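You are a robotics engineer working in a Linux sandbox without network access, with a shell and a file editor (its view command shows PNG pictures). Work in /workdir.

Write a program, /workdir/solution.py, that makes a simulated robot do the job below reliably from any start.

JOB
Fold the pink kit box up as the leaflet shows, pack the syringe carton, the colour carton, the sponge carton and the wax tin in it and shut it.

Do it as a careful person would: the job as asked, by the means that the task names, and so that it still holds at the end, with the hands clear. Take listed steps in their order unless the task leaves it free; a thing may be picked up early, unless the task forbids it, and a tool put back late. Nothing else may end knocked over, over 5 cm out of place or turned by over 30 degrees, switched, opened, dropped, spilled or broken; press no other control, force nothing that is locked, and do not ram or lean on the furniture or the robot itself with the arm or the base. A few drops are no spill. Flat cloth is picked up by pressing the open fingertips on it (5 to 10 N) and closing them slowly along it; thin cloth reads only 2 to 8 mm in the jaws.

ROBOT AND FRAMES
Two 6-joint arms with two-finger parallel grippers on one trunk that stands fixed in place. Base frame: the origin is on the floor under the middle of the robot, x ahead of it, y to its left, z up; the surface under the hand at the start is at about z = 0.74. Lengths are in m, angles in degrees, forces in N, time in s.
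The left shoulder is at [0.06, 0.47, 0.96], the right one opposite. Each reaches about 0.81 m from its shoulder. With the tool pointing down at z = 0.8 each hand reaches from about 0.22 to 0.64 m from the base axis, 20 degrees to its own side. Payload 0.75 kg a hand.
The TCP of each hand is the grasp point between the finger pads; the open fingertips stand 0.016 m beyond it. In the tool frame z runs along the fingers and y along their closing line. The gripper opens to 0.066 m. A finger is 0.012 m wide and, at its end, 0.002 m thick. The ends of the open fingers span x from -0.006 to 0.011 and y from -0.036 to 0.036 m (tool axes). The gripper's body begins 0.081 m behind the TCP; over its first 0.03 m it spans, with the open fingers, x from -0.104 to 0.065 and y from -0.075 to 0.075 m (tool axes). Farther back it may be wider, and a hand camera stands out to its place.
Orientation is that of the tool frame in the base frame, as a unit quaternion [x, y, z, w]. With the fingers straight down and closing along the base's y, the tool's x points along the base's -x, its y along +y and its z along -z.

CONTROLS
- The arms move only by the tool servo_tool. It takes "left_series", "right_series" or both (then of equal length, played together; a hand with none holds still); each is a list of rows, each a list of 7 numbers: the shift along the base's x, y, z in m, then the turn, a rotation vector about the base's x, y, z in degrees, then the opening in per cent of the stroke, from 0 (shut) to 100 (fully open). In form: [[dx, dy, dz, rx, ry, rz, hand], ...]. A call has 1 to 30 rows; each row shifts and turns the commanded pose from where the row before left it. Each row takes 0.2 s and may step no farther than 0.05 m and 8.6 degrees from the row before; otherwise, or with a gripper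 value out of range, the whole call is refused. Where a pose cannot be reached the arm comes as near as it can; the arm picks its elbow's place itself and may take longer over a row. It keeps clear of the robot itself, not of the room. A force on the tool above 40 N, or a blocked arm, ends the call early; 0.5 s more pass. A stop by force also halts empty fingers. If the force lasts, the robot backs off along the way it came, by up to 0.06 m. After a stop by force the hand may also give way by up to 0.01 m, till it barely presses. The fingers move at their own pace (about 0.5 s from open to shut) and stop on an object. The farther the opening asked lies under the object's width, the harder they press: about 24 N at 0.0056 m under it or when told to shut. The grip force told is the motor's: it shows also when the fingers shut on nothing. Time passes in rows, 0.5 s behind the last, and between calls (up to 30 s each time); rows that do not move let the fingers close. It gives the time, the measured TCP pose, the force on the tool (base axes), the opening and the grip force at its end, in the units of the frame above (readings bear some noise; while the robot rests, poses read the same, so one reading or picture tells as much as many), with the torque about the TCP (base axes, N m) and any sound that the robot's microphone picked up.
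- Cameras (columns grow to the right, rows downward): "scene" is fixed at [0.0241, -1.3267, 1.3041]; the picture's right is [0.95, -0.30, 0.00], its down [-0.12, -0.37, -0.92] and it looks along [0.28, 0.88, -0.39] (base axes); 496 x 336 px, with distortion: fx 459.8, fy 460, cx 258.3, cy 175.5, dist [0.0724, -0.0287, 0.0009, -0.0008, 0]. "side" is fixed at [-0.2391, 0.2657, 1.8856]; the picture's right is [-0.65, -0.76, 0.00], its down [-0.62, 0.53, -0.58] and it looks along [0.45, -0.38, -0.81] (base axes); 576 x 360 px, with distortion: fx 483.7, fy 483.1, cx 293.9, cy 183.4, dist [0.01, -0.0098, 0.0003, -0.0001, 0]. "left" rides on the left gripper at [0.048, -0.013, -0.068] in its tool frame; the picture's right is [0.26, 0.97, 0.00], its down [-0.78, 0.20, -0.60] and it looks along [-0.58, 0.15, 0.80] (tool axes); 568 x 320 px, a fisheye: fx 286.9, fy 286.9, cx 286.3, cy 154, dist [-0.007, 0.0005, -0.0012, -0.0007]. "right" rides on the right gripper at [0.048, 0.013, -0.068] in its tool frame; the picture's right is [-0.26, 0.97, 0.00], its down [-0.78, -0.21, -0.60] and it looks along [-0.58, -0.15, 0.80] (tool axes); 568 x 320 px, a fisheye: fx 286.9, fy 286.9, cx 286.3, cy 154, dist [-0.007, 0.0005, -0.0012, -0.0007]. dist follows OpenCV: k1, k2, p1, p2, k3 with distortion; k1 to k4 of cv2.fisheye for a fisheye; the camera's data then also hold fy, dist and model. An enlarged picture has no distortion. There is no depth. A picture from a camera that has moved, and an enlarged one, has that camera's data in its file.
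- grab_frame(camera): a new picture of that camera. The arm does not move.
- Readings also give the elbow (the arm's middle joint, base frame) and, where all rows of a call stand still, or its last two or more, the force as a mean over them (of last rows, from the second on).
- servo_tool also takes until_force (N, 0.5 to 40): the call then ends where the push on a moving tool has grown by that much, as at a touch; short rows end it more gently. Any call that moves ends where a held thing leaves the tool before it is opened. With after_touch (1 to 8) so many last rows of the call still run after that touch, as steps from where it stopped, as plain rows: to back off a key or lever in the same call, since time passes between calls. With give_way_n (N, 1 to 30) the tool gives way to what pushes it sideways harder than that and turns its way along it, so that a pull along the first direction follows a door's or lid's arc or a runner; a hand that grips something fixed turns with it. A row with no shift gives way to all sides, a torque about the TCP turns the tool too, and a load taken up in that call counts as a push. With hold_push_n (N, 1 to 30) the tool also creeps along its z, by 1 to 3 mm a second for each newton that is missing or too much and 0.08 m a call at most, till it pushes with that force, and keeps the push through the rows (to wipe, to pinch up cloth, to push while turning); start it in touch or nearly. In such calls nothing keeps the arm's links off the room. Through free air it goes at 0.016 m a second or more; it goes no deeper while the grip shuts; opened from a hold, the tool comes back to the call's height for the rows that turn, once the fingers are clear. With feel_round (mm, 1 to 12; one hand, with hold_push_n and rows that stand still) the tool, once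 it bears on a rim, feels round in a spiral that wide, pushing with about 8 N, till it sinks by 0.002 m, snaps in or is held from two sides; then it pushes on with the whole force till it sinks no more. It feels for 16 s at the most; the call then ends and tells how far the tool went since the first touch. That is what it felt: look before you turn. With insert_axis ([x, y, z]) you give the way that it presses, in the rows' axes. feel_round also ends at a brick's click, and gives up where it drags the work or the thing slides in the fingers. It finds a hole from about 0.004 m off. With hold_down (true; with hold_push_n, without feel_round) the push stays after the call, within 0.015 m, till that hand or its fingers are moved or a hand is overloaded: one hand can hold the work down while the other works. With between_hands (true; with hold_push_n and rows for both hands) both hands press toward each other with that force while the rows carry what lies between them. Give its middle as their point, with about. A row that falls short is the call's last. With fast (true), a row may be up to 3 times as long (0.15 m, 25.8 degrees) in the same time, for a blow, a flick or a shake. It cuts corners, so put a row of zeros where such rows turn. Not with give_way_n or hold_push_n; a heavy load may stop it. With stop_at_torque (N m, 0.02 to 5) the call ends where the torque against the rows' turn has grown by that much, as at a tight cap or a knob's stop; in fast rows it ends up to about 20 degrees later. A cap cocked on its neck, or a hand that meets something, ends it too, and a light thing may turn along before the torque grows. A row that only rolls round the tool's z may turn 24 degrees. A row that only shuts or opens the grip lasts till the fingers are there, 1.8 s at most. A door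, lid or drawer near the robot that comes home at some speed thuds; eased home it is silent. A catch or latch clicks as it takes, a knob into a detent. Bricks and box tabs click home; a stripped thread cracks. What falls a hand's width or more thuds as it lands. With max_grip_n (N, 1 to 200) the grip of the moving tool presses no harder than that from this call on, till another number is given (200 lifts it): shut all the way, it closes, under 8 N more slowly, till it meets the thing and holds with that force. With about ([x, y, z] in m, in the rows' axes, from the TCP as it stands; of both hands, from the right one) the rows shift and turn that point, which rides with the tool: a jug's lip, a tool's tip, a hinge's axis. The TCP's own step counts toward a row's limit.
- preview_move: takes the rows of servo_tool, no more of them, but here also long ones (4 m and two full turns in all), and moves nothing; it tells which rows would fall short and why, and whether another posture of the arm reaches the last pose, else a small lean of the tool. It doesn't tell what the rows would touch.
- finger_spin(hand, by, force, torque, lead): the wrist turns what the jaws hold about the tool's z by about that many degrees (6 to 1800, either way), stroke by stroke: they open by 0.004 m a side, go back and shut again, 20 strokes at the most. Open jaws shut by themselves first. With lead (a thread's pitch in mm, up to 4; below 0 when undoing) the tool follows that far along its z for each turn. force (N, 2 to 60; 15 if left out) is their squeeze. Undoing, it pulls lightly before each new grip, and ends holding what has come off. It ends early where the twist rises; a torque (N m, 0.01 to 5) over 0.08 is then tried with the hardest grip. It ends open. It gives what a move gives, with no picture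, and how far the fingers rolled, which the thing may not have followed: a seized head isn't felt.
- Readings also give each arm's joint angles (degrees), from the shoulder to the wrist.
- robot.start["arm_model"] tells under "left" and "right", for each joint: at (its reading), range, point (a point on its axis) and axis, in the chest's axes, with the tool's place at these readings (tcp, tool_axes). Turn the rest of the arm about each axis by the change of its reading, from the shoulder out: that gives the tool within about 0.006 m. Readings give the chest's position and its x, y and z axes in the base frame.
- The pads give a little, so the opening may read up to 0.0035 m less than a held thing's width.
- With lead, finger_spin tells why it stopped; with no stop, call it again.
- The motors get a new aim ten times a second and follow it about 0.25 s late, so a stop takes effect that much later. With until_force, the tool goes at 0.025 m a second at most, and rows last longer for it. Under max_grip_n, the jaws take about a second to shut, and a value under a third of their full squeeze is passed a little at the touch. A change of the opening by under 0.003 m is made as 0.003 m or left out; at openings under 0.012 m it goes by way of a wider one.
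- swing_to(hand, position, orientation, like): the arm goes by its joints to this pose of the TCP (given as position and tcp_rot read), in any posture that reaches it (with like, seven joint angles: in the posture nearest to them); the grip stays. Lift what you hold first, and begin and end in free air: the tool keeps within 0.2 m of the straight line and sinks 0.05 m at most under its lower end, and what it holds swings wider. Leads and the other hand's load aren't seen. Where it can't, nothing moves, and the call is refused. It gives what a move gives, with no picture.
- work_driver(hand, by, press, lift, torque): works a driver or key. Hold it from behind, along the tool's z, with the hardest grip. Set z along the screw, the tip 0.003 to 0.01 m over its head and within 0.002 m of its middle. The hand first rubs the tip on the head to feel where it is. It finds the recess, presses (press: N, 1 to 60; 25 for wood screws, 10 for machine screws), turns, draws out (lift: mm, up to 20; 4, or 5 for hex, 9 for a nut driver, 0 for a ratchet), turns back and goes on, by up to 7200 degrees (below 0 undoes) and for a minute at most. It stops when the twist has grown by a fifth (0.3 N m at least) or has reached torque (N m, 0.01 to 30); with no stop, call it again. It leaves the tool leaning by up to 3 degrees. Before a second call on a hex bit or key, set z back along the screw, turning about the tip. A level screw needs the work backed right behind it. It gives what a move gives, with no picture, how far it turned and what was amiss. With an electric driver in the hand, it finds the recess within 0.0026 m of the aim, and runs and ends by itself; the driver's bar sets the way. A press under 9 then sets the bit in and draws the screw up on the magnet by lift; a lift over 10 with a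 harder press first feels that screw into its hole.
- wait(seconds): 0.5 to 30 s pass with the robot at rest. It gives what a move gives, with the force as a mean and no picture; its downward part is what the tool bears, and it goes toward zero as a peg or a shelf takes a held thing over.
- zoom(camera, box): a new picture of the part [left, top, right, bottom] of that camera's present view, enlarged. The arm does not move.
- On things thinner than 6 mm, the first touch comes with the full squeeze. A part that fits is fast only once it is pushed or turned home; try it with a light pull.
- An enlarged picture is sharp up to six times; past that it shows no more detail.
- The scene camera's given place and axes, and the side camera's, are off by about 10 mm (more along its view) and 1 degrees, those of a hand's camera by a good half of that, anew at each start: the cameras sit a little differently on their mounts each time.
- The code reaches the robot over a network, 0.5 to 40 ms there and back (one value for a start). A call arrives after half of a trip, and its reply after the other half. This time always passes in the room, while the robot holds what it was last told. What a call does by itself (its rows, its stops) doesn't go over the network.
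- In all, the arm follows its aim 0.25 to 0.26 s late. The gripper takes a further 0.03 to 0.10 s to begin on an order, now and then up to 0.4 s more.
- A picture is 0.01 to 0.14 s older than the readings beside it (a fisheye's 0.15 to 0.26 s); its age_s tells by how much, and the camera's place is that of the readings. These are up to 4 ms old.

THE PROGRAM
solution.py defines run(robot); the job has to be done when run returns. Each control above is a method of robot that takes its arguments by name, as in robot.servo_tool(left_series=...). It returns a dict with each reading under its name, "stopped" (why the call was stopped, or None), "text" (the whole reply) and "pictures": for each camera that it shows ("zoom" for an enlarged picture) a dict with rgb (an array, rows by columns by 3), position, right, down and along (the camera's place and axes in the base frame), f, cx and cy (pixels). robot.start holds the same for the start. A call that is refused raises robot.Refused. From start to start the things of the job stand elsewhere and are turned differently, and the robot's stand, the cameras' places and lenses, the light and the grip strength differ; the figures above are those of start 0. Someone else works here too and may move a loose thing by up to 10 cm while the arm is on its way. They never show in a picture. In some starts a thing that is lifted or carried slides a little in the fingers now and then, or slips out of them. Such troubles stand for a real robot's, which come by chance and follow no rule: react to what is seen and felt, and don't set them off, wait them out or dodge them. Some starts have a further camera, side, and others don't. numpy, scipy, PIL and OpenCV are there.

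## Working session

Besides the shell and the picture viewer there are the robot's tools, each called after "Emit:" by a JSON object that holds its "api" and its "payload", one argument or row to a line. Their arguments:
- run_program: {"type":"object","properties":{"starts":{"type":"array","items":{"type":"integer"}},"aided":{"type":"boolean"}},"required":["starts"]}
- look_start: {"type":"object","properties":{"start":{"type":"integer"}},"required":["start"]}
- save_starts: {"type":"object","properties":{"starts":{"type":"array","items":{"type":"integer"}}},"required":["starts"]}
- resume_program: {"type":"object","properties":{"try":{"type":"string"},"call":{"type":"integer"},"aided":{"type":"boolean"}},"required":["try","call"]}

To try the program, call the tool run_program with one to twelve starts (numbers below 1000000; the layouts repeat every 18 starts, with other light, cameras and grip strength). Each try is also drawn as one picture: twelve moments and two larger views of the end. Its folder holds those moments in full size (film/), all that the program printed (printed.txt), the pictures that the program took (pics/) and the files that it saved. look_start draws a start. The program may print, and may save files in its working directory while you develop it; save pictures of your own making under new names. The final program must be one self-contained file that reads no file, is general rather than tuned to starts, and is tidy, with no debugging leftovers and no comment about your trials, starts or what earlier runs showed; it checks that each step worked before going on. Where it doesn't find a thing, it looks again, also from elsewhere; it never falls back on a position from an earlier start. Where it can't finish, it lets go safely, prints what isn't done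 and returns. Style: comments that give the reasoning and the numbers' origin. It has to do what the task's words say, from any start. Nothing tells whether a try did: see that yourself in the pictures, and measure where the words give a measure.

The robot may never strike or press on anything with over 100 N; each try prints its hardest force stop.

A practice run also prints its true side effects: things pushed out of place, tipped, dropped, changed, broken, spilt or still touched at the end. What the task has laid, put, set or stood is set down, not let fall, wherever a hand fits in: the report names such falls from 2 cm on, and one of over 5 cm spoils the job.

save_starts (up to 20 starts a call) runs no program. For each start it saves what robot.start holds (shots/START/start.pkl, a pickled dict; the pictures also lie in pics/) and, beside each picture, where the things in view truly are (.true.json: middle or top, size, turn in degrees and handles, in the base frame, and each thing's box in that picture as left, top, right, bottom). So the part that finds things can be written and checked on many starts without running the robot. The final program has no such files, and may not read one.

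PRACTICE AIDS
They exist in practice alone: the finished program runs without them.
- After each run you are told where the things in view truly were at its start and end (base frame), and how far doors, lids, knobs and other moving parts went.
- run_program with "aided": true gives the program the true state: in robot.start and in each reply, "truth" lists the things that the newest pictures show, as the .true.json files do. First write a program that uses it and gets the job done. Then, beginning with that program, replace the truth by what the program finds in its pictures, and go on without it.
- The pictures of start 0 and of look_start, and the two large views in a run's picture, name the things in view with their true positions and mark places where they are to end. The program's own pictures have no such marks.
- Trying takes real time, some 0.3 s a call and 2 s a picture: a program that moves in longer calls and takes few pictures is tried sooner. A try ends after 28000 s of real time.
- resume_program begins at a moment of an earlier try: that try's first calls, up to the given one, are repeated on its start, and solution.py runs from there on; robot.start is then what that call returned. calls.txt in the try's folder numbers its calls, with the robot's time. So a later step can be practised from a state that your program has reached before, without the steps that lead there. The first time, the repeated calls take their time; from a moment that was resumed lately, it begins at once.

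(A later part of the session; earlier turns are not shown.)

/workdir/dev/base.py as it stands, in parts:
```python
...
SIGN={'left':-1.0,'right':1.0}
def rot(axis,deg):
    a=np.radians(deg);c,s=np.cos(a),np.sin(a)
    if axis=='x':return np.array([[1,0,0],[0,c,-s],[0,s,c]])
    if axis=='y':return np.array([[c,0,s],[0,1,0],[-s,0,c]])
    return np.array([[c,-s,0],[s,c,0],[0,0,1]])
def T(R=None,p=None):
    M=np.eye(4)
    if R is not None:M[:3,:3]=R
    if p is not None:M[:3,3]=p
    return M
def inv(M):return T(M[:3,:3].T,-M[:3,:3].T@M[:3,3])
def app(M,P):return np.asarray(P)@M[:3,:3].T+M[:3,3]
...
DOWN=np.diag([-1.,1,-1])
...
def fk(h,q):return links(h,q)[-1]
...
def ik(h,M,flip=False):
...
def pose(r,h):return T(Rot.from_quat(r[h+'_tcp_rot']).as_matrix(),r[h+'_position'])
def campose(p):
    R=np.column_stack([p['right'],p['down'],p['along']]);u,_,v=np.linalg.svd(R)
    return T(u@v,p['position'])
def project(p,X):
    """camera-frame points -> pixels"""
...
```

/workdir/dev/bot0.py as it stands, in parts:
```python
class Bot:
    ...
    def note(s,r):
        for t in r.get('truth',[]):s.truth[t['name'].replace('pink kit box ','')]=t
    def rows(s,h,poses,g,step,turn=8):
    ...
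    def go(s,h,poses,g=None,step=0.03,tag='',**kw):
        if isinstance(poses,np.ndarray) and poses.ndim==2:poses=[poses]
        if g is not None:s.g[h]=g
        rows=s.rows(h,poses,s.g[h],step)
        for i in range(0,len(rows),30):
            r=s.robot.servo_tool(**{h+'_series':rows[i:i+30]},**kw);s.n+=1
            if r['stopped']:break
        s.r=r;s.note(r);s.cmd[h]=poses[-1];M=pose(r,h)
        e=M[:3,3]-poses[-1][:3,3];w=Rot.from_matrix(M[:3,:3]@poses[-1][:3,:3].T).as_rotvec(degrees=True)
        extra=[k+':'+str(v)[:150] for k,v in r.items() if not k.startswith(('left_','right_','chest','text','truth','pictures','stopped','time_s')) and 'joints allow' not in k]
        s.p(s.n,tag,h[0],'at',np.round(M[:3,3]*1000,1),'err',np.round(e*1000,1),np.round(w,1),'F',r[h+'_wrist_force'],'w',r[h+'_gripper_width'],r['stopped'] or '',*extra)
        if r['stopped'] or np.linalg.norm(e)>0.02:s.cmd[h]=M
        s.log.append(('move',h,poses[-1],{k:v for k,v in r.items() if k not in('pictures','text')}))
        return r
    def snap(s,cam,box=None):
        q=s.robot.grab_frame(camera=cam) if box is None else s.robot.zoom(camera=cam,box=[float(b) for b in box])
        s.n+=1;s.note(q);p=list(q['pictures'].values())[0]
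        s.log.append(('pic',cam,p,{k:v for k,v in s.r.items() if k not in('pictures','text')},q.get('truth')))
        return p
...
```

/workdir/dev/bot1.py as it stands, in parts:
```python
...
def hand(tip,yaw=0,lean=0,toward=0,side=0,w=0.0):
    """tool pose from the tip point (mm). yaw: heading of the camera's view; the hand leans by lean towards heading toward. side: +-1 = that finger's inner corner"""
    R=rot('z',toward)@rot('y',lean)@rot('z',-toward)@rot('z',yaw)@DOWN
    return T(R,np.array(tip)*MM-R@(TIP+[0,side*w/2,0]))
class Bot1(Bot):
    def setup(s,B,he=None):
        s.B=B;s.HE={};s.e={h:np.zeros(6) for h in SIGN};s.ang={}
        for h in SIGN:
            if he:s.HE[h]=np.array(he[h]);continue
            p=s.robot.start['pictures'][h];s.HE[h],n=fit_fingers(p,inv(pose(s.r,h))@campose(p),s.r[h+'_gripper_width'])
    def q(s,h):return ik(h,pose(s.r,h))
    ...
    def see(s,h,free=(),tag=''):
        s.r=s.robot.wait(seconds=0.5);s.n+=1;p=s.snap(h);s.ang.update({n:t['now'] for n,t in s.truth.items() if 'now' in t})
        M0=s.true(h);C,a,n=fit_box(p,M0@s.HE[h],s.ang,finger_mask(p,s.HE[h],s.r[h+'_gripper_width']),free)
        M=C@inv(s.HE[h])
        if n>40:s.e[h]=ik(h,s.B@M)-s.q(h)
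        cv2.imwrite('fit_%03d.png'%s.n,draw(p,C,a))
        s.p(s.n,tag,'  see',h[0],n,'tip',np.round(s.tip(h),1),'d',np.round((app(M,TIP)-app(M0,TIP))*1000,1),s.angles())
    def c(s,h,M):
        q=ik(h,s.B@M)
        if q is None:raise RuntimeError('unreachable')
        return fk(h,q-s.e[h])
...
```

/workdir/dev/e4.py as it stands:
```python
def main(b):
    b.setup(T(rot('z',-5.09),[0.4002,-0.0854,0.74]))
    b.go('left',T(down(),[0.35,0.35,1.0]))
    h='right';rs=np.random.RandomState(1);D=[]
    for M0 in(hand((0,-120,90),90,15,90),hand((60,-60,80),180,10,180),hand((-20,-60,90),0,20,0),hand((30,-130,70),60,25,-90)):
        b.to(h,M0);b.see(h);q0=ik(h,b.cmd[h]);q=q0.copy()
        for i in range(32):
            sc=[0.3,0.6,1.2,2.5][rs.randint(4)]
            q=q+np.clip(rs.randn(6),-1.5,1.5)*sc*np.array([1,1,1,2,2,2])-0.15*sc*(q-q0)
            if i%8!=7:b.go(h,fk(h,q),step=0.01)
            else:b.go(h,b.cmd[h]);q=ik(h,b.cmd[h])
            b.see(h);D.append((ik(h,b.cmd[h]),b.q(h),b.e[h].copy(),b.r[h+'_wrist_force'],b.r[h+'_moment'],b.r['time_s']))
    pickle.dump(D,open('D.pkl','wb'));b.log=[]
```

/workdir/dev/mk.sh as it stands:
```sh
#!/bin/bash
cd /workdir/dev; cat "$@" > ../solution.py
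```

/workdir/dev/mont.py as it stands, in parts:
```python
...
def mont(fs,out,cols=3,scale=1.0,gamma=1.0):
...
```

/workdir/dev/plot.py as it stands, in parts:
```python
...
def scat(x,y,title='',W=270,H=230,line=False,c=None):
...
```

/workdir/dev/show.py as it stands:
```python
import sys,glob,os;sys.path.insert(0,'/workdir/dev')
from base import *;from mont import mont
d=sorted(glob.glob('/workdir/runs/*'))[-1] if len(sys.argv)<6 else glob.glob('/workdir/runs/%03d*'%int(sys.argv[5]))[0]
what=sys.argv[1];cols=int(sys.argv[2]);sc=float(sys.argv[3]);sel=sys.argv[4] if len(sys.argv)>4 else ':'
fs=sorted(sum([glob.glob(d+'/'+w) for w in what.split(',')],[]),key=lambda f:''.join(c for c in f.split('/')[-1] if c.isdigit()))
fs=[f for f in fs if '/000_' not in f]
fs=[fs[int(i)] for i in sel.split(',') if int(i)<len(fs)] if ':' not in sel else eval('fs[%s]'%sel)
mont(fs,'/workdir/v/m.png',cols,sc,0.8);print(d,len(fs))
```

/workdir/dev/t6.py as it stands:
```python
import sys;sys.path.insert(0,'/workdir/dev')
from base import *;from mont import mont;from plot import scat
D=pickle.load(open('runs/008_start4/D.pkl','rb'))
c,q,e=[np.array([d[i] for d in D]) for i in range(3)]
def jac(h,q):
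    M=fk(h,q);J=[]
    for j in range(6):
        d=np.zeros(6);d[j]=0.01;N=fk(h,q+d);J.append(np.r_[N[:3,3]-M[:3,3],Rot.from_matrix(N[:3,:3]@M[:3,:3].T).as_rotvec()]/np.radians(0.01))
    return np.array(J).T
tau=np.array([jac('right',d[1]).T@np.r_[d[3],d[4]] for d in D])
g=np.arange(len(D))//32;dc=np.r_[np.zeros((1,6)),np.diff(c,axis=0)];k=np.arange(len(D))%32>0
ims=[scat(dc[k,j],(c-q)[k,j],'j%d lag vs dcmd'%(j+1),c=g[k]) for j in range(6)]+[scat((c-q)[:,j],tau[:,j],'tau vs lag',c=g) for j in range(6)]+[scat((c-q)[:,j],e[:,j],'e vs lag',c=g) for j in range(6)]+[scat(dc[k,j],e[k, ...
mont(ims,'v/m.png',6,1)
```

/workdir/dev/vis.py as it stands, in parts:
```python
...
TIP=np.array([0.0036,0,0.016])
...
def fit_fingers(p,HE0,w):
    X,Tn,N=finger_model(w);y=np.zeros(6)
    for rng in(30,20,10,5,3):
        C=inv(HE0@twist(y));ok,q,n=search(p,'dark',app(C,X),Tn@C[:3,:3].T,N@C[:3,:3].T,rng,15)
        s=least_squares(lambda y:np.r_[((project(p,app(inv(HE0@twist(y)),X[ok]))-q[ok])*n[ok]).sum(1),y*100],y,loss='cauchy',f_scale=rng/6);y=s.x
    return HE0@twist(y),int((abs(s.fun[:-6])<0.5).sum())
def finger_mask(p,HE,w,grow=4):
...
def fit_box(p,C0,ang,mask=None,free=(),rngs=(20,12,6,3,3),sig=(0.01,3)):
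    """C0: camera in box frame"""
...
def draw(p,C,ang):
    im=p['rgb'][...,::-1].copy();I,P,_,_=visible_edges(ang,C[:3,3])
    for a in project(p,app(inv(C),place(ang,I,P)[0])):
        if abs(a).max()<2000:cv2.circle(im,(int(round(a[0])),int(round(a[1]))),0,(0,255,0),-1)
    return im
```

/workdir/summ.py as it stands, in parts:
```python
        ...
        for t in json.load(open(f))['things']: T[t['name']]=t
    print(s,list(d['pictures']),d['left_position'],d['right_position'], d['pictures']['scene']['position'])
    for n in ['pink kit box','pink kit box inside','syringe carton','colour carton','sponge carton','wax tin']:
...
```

View /workdir/v/m.png

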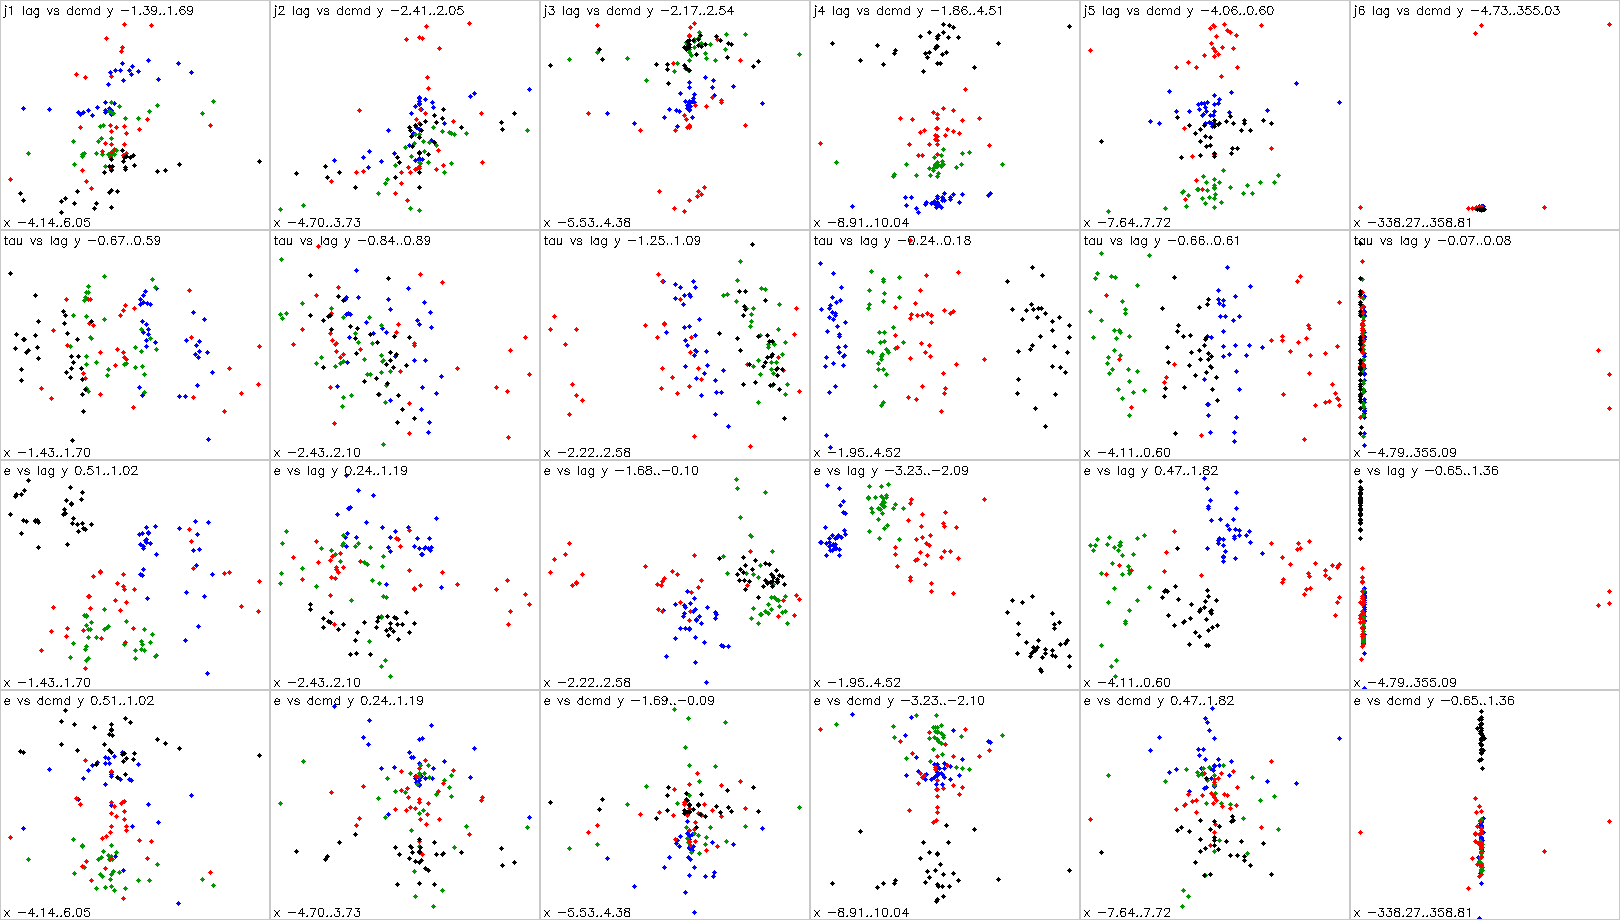

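```bash
cd /workdir; cat >> dev/t6.py <<'E'
np.set_printoptions(suppress=True,linewidth=200,precision=2)
for j in range(6):
    def f(x,show=0):
        r=[];r2=[]
        for gi,gg in enumerate((0,1,3)):
            I=np.where(g==gg)[0];y=q[I[0],j]
            for i in I[1:]:
                u=c[i,j]-x[2+gi];y0=q[i-1,j];y=np.clip(y0,u-x[0],u+x[0]);y+=x[1]*(u-y);r.append(q[i,j]-y)
        return np.array(r)
    s=least_squares(f,[0.4,0.1,*[np.mean((c-q)[g==gg,j]) for gg in(0,1,3)]]);
    m=(g!=2)&k;lag=(c-q)[:,j]-np.array([s.x[2],s.x[3],0,s.x[4]])[g]
    A=np.c_[lag,tau[:,j],g==0,g==1,g==3][m].astype(float);co=np.linalg.lstsq(A,e[m,j],rcond=None)[0]
    print(j+1,s.x,'rms',s.fun.std().round(2),'lag sd',lag[m].std().round(2),'e',co,(e[m,j]-A@co).std().round(2),'tau/lag',np.polyfit(lag[m],tau[m,j],1),np.corrcoef(lag[m],tau[m,j])[0,1].round(2))
    ims[j]=scat(dc[m,j],lag[m],'lag vs dc',c=g[m]);ims[6+j]=scat(lag[m],tau[m,j],'tau vs lag',c=g[m])
for gg in range(4):
    I=np.where(g==gg)[0];em=e[I].mean(0);print(em,np.std([app(fk('right',q[i]+e[i]),[0,0,.016])-app(fk('right',q[i]+em),[0,0,.016]) for i in I],0)*1000)
em=e.mean(0);print(np.std([app(fk('right',q[i]+e[i]),[0,0,.016])-app(fk('right',q[i]+em),[0,0,.016]) for i in range(len(q))],0)*1000)
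mont(ims[:12],'v/m.png',6,1)
E
python3 dev/t6.py
```

```text
1 [ 0.37  0.04  0.59 -0.1  -0.92] rms 0.08 lag sd 0.33 e [-0.06 -0.03  0.81  0.6   0.94] 0.06 tau/lag [-0.25 -0.02] -0.36
2 [ 0.91  0.13 -0.4  -1.41 -0.92] rms 0.11 lag sd 0.61 e [-0.13 -0.08  0.94  0.74  0.47] 0.13 tau/lag [-0.34  0.06] -0.56
3 [0.31 0.08 0.57 1.78 1.75] rms 0.19 lag sd 0.31 e [-0.31 -0.01 -1.29 -0.89 -0.85] 0.21 tau/lag [-0.99  0.05] -0.64
4 [ 0.51  0.59 -1.55 -0.33  3.79] rms 0.25 lag sd 0.3 e [-0.07  0.05 -2.4  -2.24 -3.05] 0.11 tau/lag [-0.02 -0.  ] -0.08
5 [ 0.39  0.62 -1.48 -3.57 -2.16] rms 0.25 lag sd 0.28 e [-0.17 -0.27  1.47  1.15  0.88] 0.19 tau/lag [-0.1  -0.02] -0.09
6 [ 0.51  0.36  1.25  0.27 -4.09] rms 0.28 lag sd 0.39 e [-0.09 -0.84 -0.01 -0.17  1.11] 0.18 tau/lag [-0.04 -0.  ] -0.48
[ 0.82  0.93 -1.29 -2.4   1.49 -0.01] [0.37 0.19 0.24]
[ 0.6   0.71 -0.91 -2.24  1.15 -0.16] [0.51 0.59 0.31]
[ 0.7   0.73 -0.95 -2.47  1.2  -0.  ] [0.41 0.44 0.42]
[ 0.94  0.46 -0.88 -3.05  0.9   1.11] [0.28 0.29 0.31]
[0.47 0.67 0.72]
```

View /workdir/v/m.png

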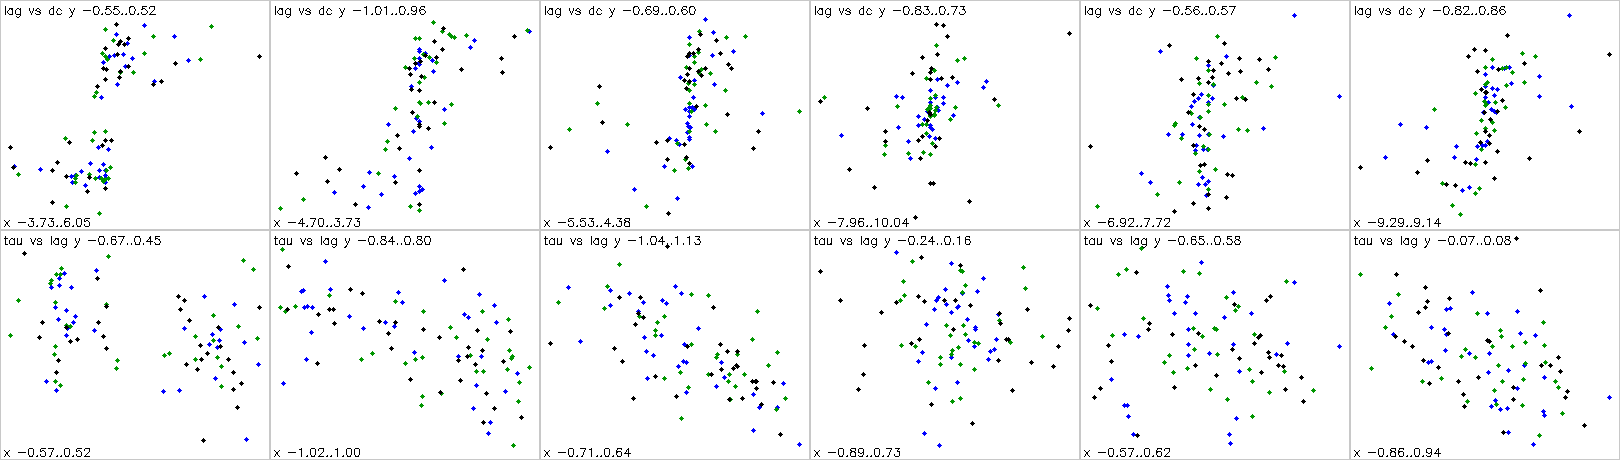

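```bash
cd /workdir
cat > dev/arm.py <<'E'
MM=1e-3
BAND=np.array([0.37,0.8,0.33,0.22,0.18,0.33])
def hand(tip,yaw=0,lean=0,toward=0,side=0,w=0.0):
    """tool pose from the tip point (mm). yaw: heading of the camera's view; the hand leans by lean towards heading toward. side: +-1 = that finger's inner corner"""
    R=rot('z',toward)@rot('y',lean)@rot('z',-toward)@rot('z',yaw)@DOWN
    return T(R,np.array(tip)*MM-R@(TIP+[0,side*w*MM/2,0]))
def about(axis,deg,point):
    R=Rot.from_rotvec(np.array(axis,float)*np.radians(deg)).as_matrix();c=np.array(point)*MM
    return T(R,c-R@c)
def sh(*d):return T(None,np.array(d)*MM)
def split(h,M):
    z=-M[:3,2];ax=np.cross([0,0,1],z);n=np.linalg.norm(ax);lean=ax/(n+1e-12)*np.arctan2(n,z[2])
    Y=Rot.from_rotvec(-lean).as_matrix()@M[:3,:3]@DOWN;mid=SIGN[h]*np.radians(45)
    return np.r_[app(M,TIP),lean,(np.arctan2(Y[1,0],Y[0,0])-mid+np.pi)%(2*np.pi)-np.pi+mid]
def join(x):
    R=Rot.from_rotvec(x[3:6]).as_matrix()@rot('z',np.degrees(x[6]))@DOWN
    return T(R,x[:3]-R@TIP)
class Arm:
    def __init__(s,h,r):
        s.h=h;s.e=np.zeros(6);s.r=r;s.cmd=pose(r,h);s.lag=np.zeros(6);s.goal=s.cmd.copy();s.k=1;s.g=r[h+'_gripper_width']*1000;s.HE=None
    @property
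    def q(s):return ik(s.h,pose(s.r,s.h))
    @property
    def true(s):return fk(s.h,s.q+s.e)
    @property
    def width(s):return s.r[s.h+'_gripper_width']
    @property
    def force(s):return np.array(s.r[s.h+'_wrist_force'])
    def dense(s,poses,grips,step,turn,fresh):
        a=split(s.h,s.true if fresh else s.goal);out=[];g0=s.g
        for M,g in zip(poses,grips):
            b=split(s.h,M);n=int(max(np.linalg.norm(b[:3]-a[:3])/step,np.degrees(np.linalg.norm(b[3:]-a[3:]))/turn,0.001)-1e-6)+1
            out+=[(join(a+(b-a)*k/n),g0+(g-g0)*k/n) for k in range(1,n+1)];a=b;g0=g
        return out
    def rows(s,path,fresh):
        q0=s.q if fresh else ik(s.h,s.goal)-s.e;rows=[];C=s.cmd;lag=s.lag;states=[]
        for M,g in path:
            q=ik(s.h,M)
            if q is None:raise RuntimeError('unreachable')
            q=q-s.e;lag=np.clip(lag+(q-q0)/0.06,-1,1);q0=q;N=fk(s.h,q+BAND*lag)
            d=N[:3,3]-C[:3,3];w=Rot.from_matrix(N[:3,:3]@C[:3,:3].T).as_rotvec(degrees=True)
            k=min(1,0.049/(np.linalg.norm(d)+1e-9),8.5/(np.linalg.norm(w)+1e-9));d,w=d*k,w*k
            C=T(Rot.from_rotvec(w,degrees=True).as_matrix()@C[:3,:3],C[:3,3]+d)
            rows.append([*map(float,d),*map(float,w),float(np.clip(g/0.66,0,100))]);states.append((C,lag,M,g))
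        return rows,states
    def learn(s):
        miss=s.q+s.e-ik(s.h,s.goal);c=ik(s.h,s.cmd)
        if c is not None:s.cmd=fk(s.h,c+miss*abs(s.lag)*max(1/s.k,0.3));s.k+=1
    def lost(s):s.cmd=pose(s.r,s.h);s.goal=s.true;s.lag=np.zeros(6);s.k=1
class Bot:
    def __init__(s,robot):
        s.robot=robot;s.r=robot.start;s.out=open('out.txt','w');s.n=0;s.truth={};s.ang={};s.fixed=dict(robot.start['pictures'])
        s.arm={h:Arm(h,s.r) for h in SIGN};s.L,s.R=s.arm['left'],s.arm['right'];s.note(s.r);s.B=None
    def fingers(s):
        for h,a in s.arm.items():
            p=s.robot.start['pictures'][h];a.HE,n=fit_fingers(p,inv(pose(s.r,h))@campose(p),a.width)
    def p(s,*a):print(s.n,*a,file=s.out,flush=True)
    def note(s,r):
        for t in r.get('truth',[]):s.truth[t['name'].replace('pink kit box ','')]=t
    def call(s,name,**kw):
        r=getattr(s.robot,name)(**kw);s.n+=1;s.note(r)
        if 'left_position' in r:
            s.r=r
            for a in s.arm.values():a.r=r
        return r
    def wait(s,t=0.5):s.call('wait',seconds=t)
    def at(s,a):return inv(s.B)@a.true
    def tip(s,a,side=0):return app(s.at(a),TIP+[0,side*a.width/2,0])*1000
    def move(s,a,poses,g=None,step=25,turn=6,free=False,fresh=False,world=False,tag='',quiet=False,other=None,**kw):
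        def prep(a,poses,g):
            if isinstance(poses,np.ndarray) and poses.ndim==2:poses=[poses]
            gs=[a.g if g is None else g]*len(poses) if np.ndim(g)==0 else g
            if np.ndim(g)==0 and g is not None:a.g=g
            return a.dense([M if world else s.B@M for M in poses],gs,step*MM,turn,fresh)
        P={a:prep(a,poses,g)}
        if other:P[other[0]]=prep(*other)
        n=max(map(len,P.values()));plan={x:x.rows(p+[p[-1]]*(n-len(p)),fresh) for x,p in P.items()}
        for i in range(0,n,30):
            r=s.call('servo_tool',**{x.h+'_series':rows[i:i+30] for x,(rows,_) in plan.items()},**kw)
            for x,(_,st) in plan.items():x.cmd,x.lag,x.goal,x.g=st[min(i+30,n)-1]
            if r['stopped']:break
        extra=[k+':'+str(v)[:120] for k,v in r.items() if not k.startswith(('left_','right_','chest','text','truth','pictures','stopped','time_s')) and 'joints allow' not in k]
        if free:s.wait()
        for x in plan:
            e=(app(x.true,TIP)-app(x.goal,TIP))@s.B[:3,:3]*1000
            if not quiet or r['stopped'] or extra:s.p(tag,x.h[0],'tip',np.round(s.tip(x),1),'err',np.round(e,1),'F',np.round(x.force@s.B[:3,:3]),'w %.1f'%(x.width*1000),'G',s.r[x.h+'_grip_force'],r['stopped'] or '',*extra)
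            if r['stopped'] or np.linalg.norm(e)>30:x.lost()
            elif free:x.learn()
        return r
    def exact(s,a,M,tol=1.0,n=3,**kw):
        s.move(a,M,free=True,fresh=True,quiet=True,**kw);M=a.goal
        for i in range(n):
            if np.linalg.norm(app(a.true,TIP)-app(M,TIP))<tol*MM:break
            s.move(a,M,world=True,free=True,fresh=True,quiet=True)
        s.p('exact',a.h[0],np.round(s.tip(a),1),'err',np.round((app(a.true,TIP)-app(M,TIP))*1000,1))
    def g(s,a):return inv(s.B)@a.goal
    def grip(s,a,g,**kw):return s.move(a,[s.g(a)]*2,g=g,**kw)
    def snap(s,cam,box=None):
        q=s.call('grab_frame',camera=cam) if box is None else s.call('zoom',camera=cam,box=[float(b) for b in box])
        return list(q['pictures'].values())[0]
    def look(s,cam,centre,rad):
        p=s.fixed[cam];X=app(inv(campose(p)),centre);c=project(p,X);k=rad/np.linalg.norm(X)*p['f'];a=p['rgb'].shape[1]/p['rgb'].shape[0]
        return s.snap(cam,[max(0,c[0]-k*a),max(0,c[1]-k),min(p['rgb'].shape[1],c[0]+k*a),min(p['rgb'].shape[0],c[1]+k)])
    def angles(s):
        b=s.truth.get('pink kit box',{})
        return ' '.join('%s=%.0f'%(''.join(w[0] for w in n.split()),t['now']) for n,t in sorted(s.truth.items()) if 'now' in t and abs(t['now'])>0.5)+' %s %s t%s'%(b.get('centre'),b.get('yaw'),b.get('tilt'))
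    def watch(s,at=(0,0,20),rad=0.1,cam='scene',tag=''):
        s.look(cam,app(s.B,np.array(at)*MM),rad);s.p(tag,'   watch',s.angles())
    def see(s,a,calib=False,free=(),tag=''):
        s.wait();p=s.snap(a.h);s.ang.update({n:t['now'] for n,t in s.truth.items() if 'now' in t})
        M0=s.at(a);C,an,n=fit_box(p,M0@a.HE,s.ang,finger_mask(p,a.HE,a.width),free)
        M=C@inv(a.HE)
        if calib:a.e=ik(a.h,s.B@M)-a.q;a.goal=a.true
        cv2.imwrite('fit_%03d.png'%s.n,draw(p,C,an))
        s.p(tag,'   see',a.h[0],n,'tip',np.round(app(M,TIP)*1000,1),'d',np.round((app(M,TIP)-app(M0,TIP))*1000,1),s.angles())
    def truebox(s):
        b=s.truth['pink kit box'];s.B=T(rot('z',b['yaw']-180),[*b['centre'][:2],0.74])
    def dump(s,name):
        s.p('STATE',name);pickle.dump(({h:{k:v for k,v in a.__dict__.items() if k!='r'} for h,a in s.arm.items()},s.B,s.ang,s.truth,{c:{**p,'rgb':p['rgb'][:,:,:1]*0} for c,p in s.fixed.items()},s.n),open(name+'.pkl','wb'))
    def load(s,path):
        A,s.B,s.ang,s.truth,s.fixed,s.n=pickle.load(open(path,'rb'))
        for h in A:s.arm[h].__dict__.update(A[h])
def run(robot):
    np.set_printoptions(suppress=True);main(Bot(robot))
E
cat > dev/e5.py <<'E'
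def main(b):
    import os;print(os.getcwd(),os.path.exists('/workdir/dev/arm.py'))
    b.fingers();b.B=T(rot('z',-5.09),[0.4002,-0.0854,0.74]);R,L=b.R,b.L
    b.move(L,hand((-30,150,120),-90,20,90),free=True);b.see(L,True)
    b.move(L,hand((-100,400,250),0),free=True)
    W=lambda t='':b.watch((90,0,25),0.05,tag=t)
    b.move(R,hand((0,-120,90),90,15,90),free=True);b.see(R,True)
    b.move(R,hand((82,0,40),90,2.6,0,+1,66),free=True);b.see(R)
    b.exact(R,hand((82,0,9),90,2.6,0,+1,66));b.see(R)
    b.move(R,sh(0,0,-10)@b.g(R),step=3);b.see(R)
    b.dump('s1')
    b.grip(R,35,max_grip_n=5);b.grip(R,35);b.see(R);W('closed')
    for i in range(3):
        b.move(R,about((0,1,0),-4,b.tip(R,1))@b.g(R),turn=2);W('turned')
    b.grip(R,20);W();b.see(R)
    b.grip(R,10);W()
    b.grip(R,66);W()
E
dev/mk.sh base.py vis.py arm.py e5.py
cat > dev/o.sh <<'E'
#!/bin/bash
d=$(ls -d /workdir/runs/* | tail -1); echo $d; sed -e 's/  */ /g' -e 's/\[ /[/g' -e 's/\. / /g' -e 's/\.\]/]/g' $d/out.txt | cut -c1-${2:-200} | sed -n "${1:-1,200}p"; tail -3 $d/printed.txt | cut -c1-200
E
chmod +x dev/o.sh
```

```text
(no output)
```

Emit:
{"api": "run_program", "payload": {
  "starts": [4],
  "aided": true
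}}

```text
start 4: the program ran to its end; ended at 49 s after 46 calls; force stops 0; side effects: kit box is still touched; picture: runs/009_start4/film.png
truly, at the start (base frame, m): pink kit box middle [0.4, -0.085, 0.741], turned 175.0 degrees; syringe carton middle [0.437, 0.173, 0.749], turned -162.0 degrees; pink kit box inside top [0.4, -0.087, 0.743], turned 175.0 degrees; colour carton middle [0.324, 0.275, 0.749], turned -94.0 degrees; sponge carton middle [0.541, 0.097, 0.749], turned -90.0 degrees; wax tin middle [0.625, 0.196, 0.749], turned 97.0 degrees; pink kit box right side middle [0.285, -0.075, 0.741], turned to 0.0 degrees (shut 90.0, open 0.0); pink kit box right back ear middle [0.277, -0.174, 0.741], turned to 0.0 degrees (shut 90.0, open 0.0); pink kit box back wall middle [0.391, -0.185, 0.741], turned to -0.0 degrees (shut 90.0, open 0.0); pink kit box front wall middle [0.409, 0.014, 0.741], turned to -0.0 degrees (shut 90.0, open 0.0); pink kit box right front ear middle [0.295, 0.027, 0.741], turned to -0.0 degrees (shut 90.0, open 0.0); pink kit box wall top middle [0.412, 0.041, 0.741], turned to -0.0 degrees (shut 90.0, open 0.0); pink kit box left side middle [0.515, -0.096, 0.741], turned to 0.0 degrees (shut 90.0, open 0.0); pink kit box inner wall middle [0.414, 0.068, 0.741], turned to 0.0 degrees (shut 90.0, open 0.0); pink kit box right lid wing middle [0.278, -0.274, 0.741], turned to 0.0 degrees (shut 90.0, open 0.0); pink kit box lid middle [0.383, -0.28, 0.741], turned to 0.0 degrees (shut 90.0, open 0.0)
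truly, at the end (base frame, m): pink kit box middle [0.399, -0.083, 0.741], turned 176.0 degrees; syringe carton middle [0.437, 0.173, 0.749], turned -162.0 degrees; pink kit box inside top [0.398, -0.085, 0.743], turned 176.0 degrees; colour carton middle [0.324, 0.275, 0.749], turned -94.0 degrees; sponge carton middle [0.541, 0.097, 0.749], turned -90.0 degrees; wax tin middle [0.625, 0.196, 0.749], turned 97.0 degrees; pink kit box left side middle [0.513, -0.092, 0.742], turned to 0.8 degrees (shut 90.0, open 0.0); pink kit box left back ear middle [0.505, -0.192, 0.742], turned to 0.0 degrees (shut 90.0, open 0.0); pink kit box left front ear middle [0.521, 0.01, 0.742], turned to -0.0 degrees (shut 90.0, open 0.0); pink kit box back wall middle [0.391, -0.183, 0.741], turned to 0.0 degrees (shut 90.0, open 0.0); pink kit box front wall middle [0.406, 0.017, 0.742], turned to 0.0 degrees (shut 90.0, open 0.0); pink kit box wall top middle [0.408, 0.044, 0.742], turned to -0.0 degrees (shut 90.0, open 0.0); pink kit box inner wall middle [0.411, 0.07, 0.742], turned to -0.0 degrees (shut 90.0, open 0.0); pink kit box left lid wing middle [0.488, -0.289, 0.742], turned to 0.0 degrees (shut 90.0, open 0.0); pink kit box lid middle [0.383, -0.278, 0.741], turned to -0.0 degrees (shut 90.0, open 0.0); box leaflet middle [0.748, -0.111, 0.873], turned -101.0 degrees
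truly, parts that move: pink kit box right side turns from 90 (shut) to 0 (open) degrees: 0 at the start, 0 to 0 on the way, 0 at the end; pink kit box right back ear turns from 90 (shut) to 0 (open) degrees: 0 at the start, 0 to 0 on the way, 0 at the end; pink kit box back wall turns from 90 (shut) to 0 (open) degrees: -0 at the start, -0 to -0 on the way, 0 at the end; pink kit box front wall turns from 90 (shut) to 0 (open) degrees: -0 at the start, -0 to -0 on the way, 0 at the end; pink kit box right front ear turns from 90 (shut) to 0 (open) degrees: -0 at the start, -0 to -0 on the way, -0 at the end; pink kit box wall top turns from 90 (shut) to 0 (open) degrees: -0 at the start, -0 to -0 on the way, -0 at the end; pink kit box left side turns from 90 (shut) to 0 (open) degrees: 0 at the start, 0 to 1.3 on the way, 0.8 at the end; pink kit box inner wall turns from 90 (shut) to 0 (open) degrees: 0 at the start, 0 to 0 on the way, -0 at the end
/workdir/runs/009_start4 True
```

```bash
cd /workdir; dev/o.sh; python3 dev/show.py 'pics/*zoom.png' 4 0.7 :
```

```text
/workdir/runs/009_start4
2 l tip [-33.9 152.4 113.7] err [-3.9 2.4 -6.3] F [-2 2 1] w 65.9 G 0.1 
4 see l 419 tip [-33.1 151.4 116.4] d [0.8 -0.8 2.6] [0.4, -0.085, 0.741] 175.0 t0
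6 l tip [-97.4 400.2 259.9] err [2.6 0.2 9.9] F [2 -1 0] w 65.9 G 0.1 
8 r tip [-2.5 -122.5 88 ] err [-2.5 -2.5 -2 ] F [-0 -0 0] w 65.9 G 0.0 
10 see r 174 tip [0.7 -123.2 89 ] d [3.3 -0.4 1.1] [0.4, -0.085, 0.741] 175.0 t0
12 r tip [112.9 -1.8 31.7] err [-2 -1.8 -6.8] F [-4 -4 -0] w 65.9 G 0.1 
14 see r 141 tip [116.4 -1.3 33.8] d [3.3 0.5 2.1] [0.4, -0.085, 0.741] 175.0 t0
22 exact r [114.5 -0.7 4.1] err [-0.5 -0.7 -3.5]
24 see r 132 tip [118 -1.3 5.7] d [3.4 -0.4 1.5] [0.4, -0.085, 0.741] 175.0 t0
25 r tip [114.2 -2.2 0.4] err [-0.8 -2.2 2.9] F [-6 -5 6] w 65.9 G 0.0 
27 see r 132 tip [117.4 -3.2 1.7] d [2.8 -1.4 1.4] [0.401, -0.085, 0.741] 175.0 t0
27 STATE s1
28 r tip [114.6 -0.2 0.6] err [-0.3 -0.2 3.1] F [-0 -1 10] w 52.2 G 6.0 
29 r tip [114.6 -0.2 0.6] err [-0.3 -0.2 3.1] F [-0 0 11] w 52.2 G 5.9 
31 see r 123 tip [111.7 -2.8 2.1] d [-3 -2.5 1.5] [0.407, -0.084, 0.741] 175.0 t0
32 closed watch [0.407, -0.084, 0.741] 175.0 t0
33 r tip [113.7 1 2.8] err [-1.5 1 3.4] F [2 3 0] w 35.5 G 0.1 
34 turned watch ls=1 [0.408, -0.083, 0.742] 174.0 t0
35 r tip [114 1.7 3.9] err [-1.4 1.7 3.2] F [3 3 3] w 35.5 G 0.1 
36 turned watch ls=1 [0.408, -0.083, 0.741] 174.0 t0
37 r tip [114.3 2 5.3] err [-1.2 2 3.3] F [3 3 1] w 35.2 G 0.1 
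38 turned watch ls=1 [0.408, -0.083, 0.741] 174.0 t0
39 r tip [112.6 1.4 4.1] err [-2.8 1.4 2.1] F [1 1 -1] w 20.7 G 0.1 
40 watch ls=1 [0.411, -0.083, 0.742] 174.0 t0
42 see r 37 tip [104.2 -2.2 6.5] d [-8.4 -3.7 2.2] ls=1 [0.411, -0.083, 0.742] 174.0 t0
43 r tip [112.8 0.4 4.4] err [-2.6 0.4 2.4] F [1 1 -1] w 10.7 G 0.1 
44 watch ls=1 [0.411, -0.083, 0.742] 174.0 t0
45 r tip [116.5 0.4 8.2] err [1.1 0.4 6.1] F [2 2 2] w 65.5 G 0.2 
46 watch ls=1 [0.399, -0.083, 0.741] 176.0 t0
/workdir/runs/009_start4 True
/workdir/runs/009_start4 7
```

View /workdir/v/m.png

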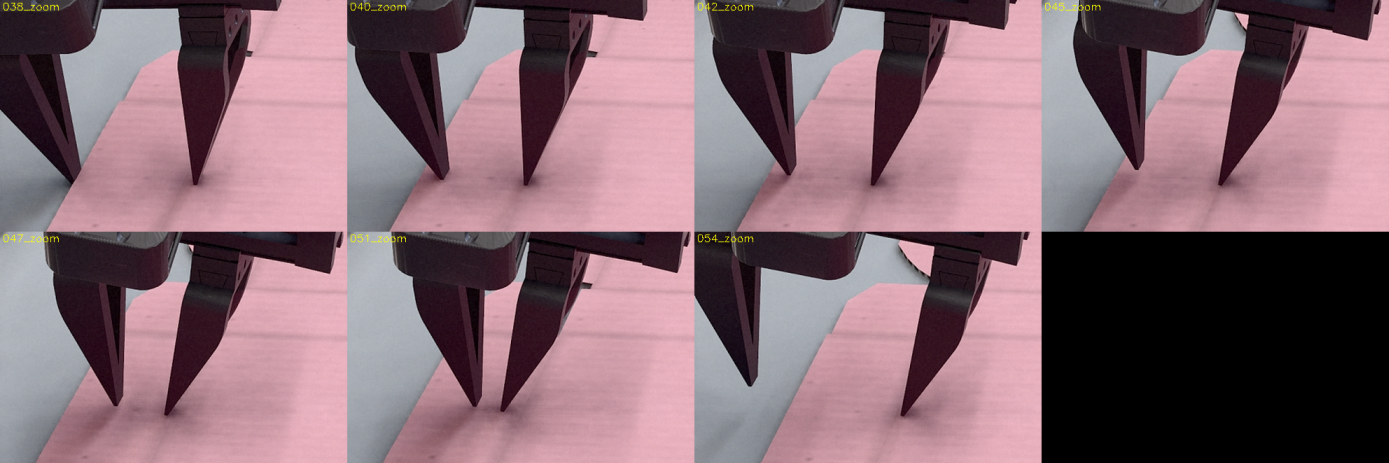

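```bash
cd /workdir; sed -i 's/max(1\/s.k,0.3))/max(1\/s.k,0.6))/; s/%s=%.0f/%s=%.1f/' dev/arm.py; cat > dev/e6.py <<'E'
def main(b):
    b.load('/workdir/runs/009_start4/s1.pkl');R,L=b.R,b.L
    def W(t=''):b.snap('right',[150,85,240,175]);b.p(t,b.angles())
    b.move(R,about((0,1,0),1.5,b.tip(R,0))@b.g(R),turn=2)
    b.grip(R,35,max_grip_n=15);b.grip(R,35);W('closed')
    for i in range(8):
        b.move(R,about((0,1,0),-1.2,b.tip(R,1))@b.g(R),turn=0.6);W('turned')
        if R.width<0.04:break
E
dev/mk.sh base.py vis.py arm.py e6.py
```

```text
(no output)
```

Emit:
{"api": "resume_program", "payload": {
  "try": "009_start4",
  "call": 27,
  "aided": true
}}

```text
start 4: the program ran to its end; ended at 36 s after 6 calls; force stops 0; side effects: kit box left side is still touched; picture: runs/010_start4/film.png
truly, at the start (base frame, m): pink kit box middle [0.4, -0.085, 0.741], turned 175.0 degrees; syringe carton middle [0.437, 0.173, 0.749], turned -162.0 degrees; pink kit box inside top [0.4, -0.087, 0.743], turned 175.0 degrees; colour carton middle [0.324, 0.275, 0.749], turned -94.0 degrees; sponge carton middle [0.541, 0.097, 0.749], turned -90.0 degrees; wax tin middle [0.625, 0.196, 0.749], turned 97.0 degrees; pink kit box right side middle [0.285, -0.075, 0.741], turned to 0.0 degrees (shut 90.0, open 0.0); pink kit box right back ear middle [0.277, -0.174, 0.741], turned to 0.0 degrees (shut 90.0, open 0.0); pink kit box back wall middle [0.391, -0.185, 0.741], turned to -0.0 degrees (shut 90.0, open 0.0); pink kit box front wall middle [0.409, 0.014, 0.741], turned to -0.0 degrees (shut 90.0, open 0.0); pink kit box right front ear middle [0.295, 0.027, 0.741], turned to -0.0 degrees (shut 90.0, open 0.0); pink kit box wall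 top middle [0.412, 0.041, 0.741], turned to -0.0 degrees (shut 90.0, open 0.0); pink kit box left side middle [0.515, -0.096, 0.741], turned to 0.0 degrees (shut 90.0, open 0.0); pink kit box inner wall middle [0.414, 0.068, 0.741], turned to 0.0 degrees (shut 90.0, open 0.0); pink kit box right lid wing middle [0.278, -0.274, 0.741], turned to 0.0 degrees (shut 90.0, open 0.0); pink kit box lid middle [0.383, -0.28, 0.741], turned to 0.0 degrees (shut 90.0, open 0.0)
truly, at the end (base frame, m): pink kit box middle [0.4, -0.085, 0.741], turned 175.0 degrees; syringe carton middle [0.437, 0.173, 0.749], turned -162.0 degrees; pink kit box inside top [0.399, -0.087, 0.743], turned 175.0 degrees; colour carton middle [0.324, 0.275, 0.749], turned -94.0 degrees; sponge carton middle [0.541, 0.097, 0.749], turned -90.0 degrees; wax tin middle [0.625, 0.196, 0.749], turned 97.0 degrees; pink kit box left side middle [0.514, -0.095, 0.741], turned to -0.0 degrees (shut 90.0, open 0.0); pink kit box left back ear middle [0.505, -0.194, 0.742], turned to 0.1 degrees (shut 90.0, open 0.0); pink kit box left front ear middle [0.523, 0.007, 0.742], turned to 0.0 degrees (shut 90.0, open 0.0); pink kit box front wall middle [0.408, 0.015, 0.742], turned to 0.0 degrees (shut 90.0, open 0.0); pink kit box back wall middle [0.391, -0.185, 0.741], turned to 0.0 degrees (shut 90.0, open 0.0); pink kit box wall top middle [0.411, 0.042, 0.742], turned to 0.0 degrees (shut 90.0, open 0.0); pink kit box inner wall middle [0.413, 0.068, 0.742], turned to 0.0 degrees (shut 90.0, open 0.0); pink kit box left lid wing middle [0.487, -0.292, 0.742], turned to 0.0 degrees (shut 90.0, open 0.0); box leaflet middle [0.748, -0.111, 0.873], turned -101.0 degrees; pink kit box lid middle [0.383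, -0.279, 0.741], turned to -0.0 degrees (shut 90.0, open 0.0)
truly, parts that move: pink kit box right side turns from 90 (shut) to 0 (open) degrees: 0 at the start, 0 to 0 on the way, 0 at the end; pink kit box right back ear turns from 90 (shut) to 0 (open) degrees: 0 at the start, 0 to 0 on the way, 0 at the end; pink kit box back wall turns from 90 (shut) to 0 (open) degrees: -0 at the start, -0 to -0 on the way, 0 at the end; pink kit box front wall turns from 90 (shut) to 0 (open) degrees: -0 at the start, -0 to -0 on the way, 0 at the end; pink kit box right front ear turns from 90 (shut) to 0 (open) degrees: -0 at the start, -0 to -0 on the way, -0 at the end; pink kit box wall top turns from 90 (shut) to 0 (open) degrees: -0 at the start, -0 to -0 on the way, 0 at the end; pink kit box left side turns from 90 (shut) to 0 (open) degrees: 0 at the start, 0 to 0.3 on the way, -0 at the end; pink kit box inner wall turns from 90 (shut) to 0 (open) degrees: 0 at the start, 0 to 0 on the way, 0 at the end
```

```bash
cd /workdir; dev/o.sh; python3 dev/show.py 'pics/*zoom.png' 5 0.5 :
```

```text
/workdir/runs/010_start4
28 r tip [114.8 -1.7 0.8] err [-0.1 -1.7 3.3] F [-4 -5 4] w 65.9 G 0.1 
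29 r tip [115.7 -2 2.6] err [0.8 -2 5.1] F [-5 -5 1] w 36.3 G 0.0 
30 r tip [115.8 -2 2.7] err [0.9 -2 5.2] F [-5 -5 2] w 36.3 G 0.1 
31 closed [0.4, -0.085, 0.742] 175.0 t0
32 r tip [116.3 -2 1.1] err [1.2 -2 3.2] F [4 2 3] w 36.3 G 0.3 
33 turned [0.4, -0.085, 0.741] 175.0 t0
/workdir/runs/010_start4 2
```

View /workdir/v/m.png

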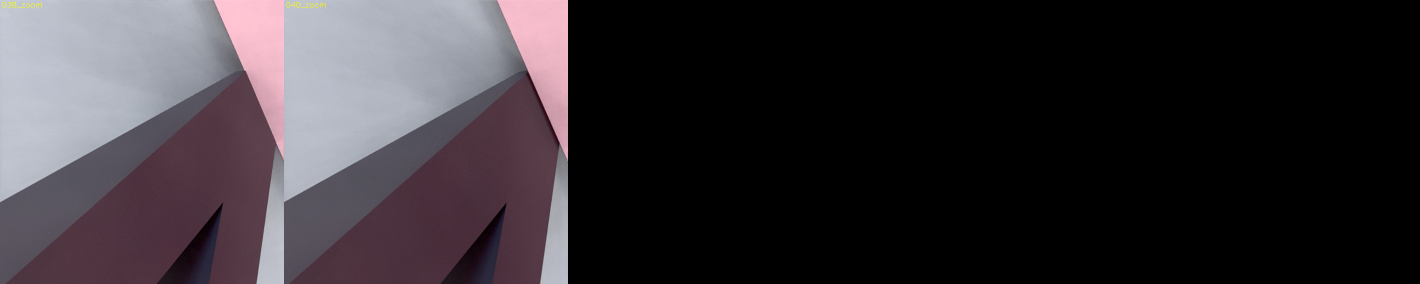

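```bash
cd /workdir; cat > dev/e7.py <<'E'
def main(b):
    b.fingers();b.B=T(rot('z',-5.09),[0.4002,-0.0854,0.74]);R,L=b.R,b.L
    b.move(L,hand((-30,150,120),-90,20,90),free=True);b.see(L,True)
    b.move(R,hand((0,-250,110),90,25,90),free=True);b.see(R,True)
    b.move(L,hand((-20,30,30),-50,35,130),g=0,free=True)
    b.move(L,hand((-20,30,-5),-50,35,130),step=5)
    b.move(R,hand((0,-314,50),0,45,-90,-1,66),free=True);b.see(R)
    b.exact(R,hand((0,-314,10),0,45,-90,-1,66));b.see(R)
    b.dump('s1')
    def W(t=''):b.snap('right',[110,45,290,225]);b.p(t,b.angles(),np.round(b.tip(R,-1),1))
    b.move(R,sh(0,0,-13)@b.g(R),step=3);W()
    for i in range(5):
        b.move(R,sh(0,5,0)@b.g(R),step=2);W()
    for i in range(4):
        b.move(R,sh(0,1,4)@b.g(R),step=2);W()
E
dev/mk.sh base.py vis.py arm.py e7.py
```

```text
(no output)
```

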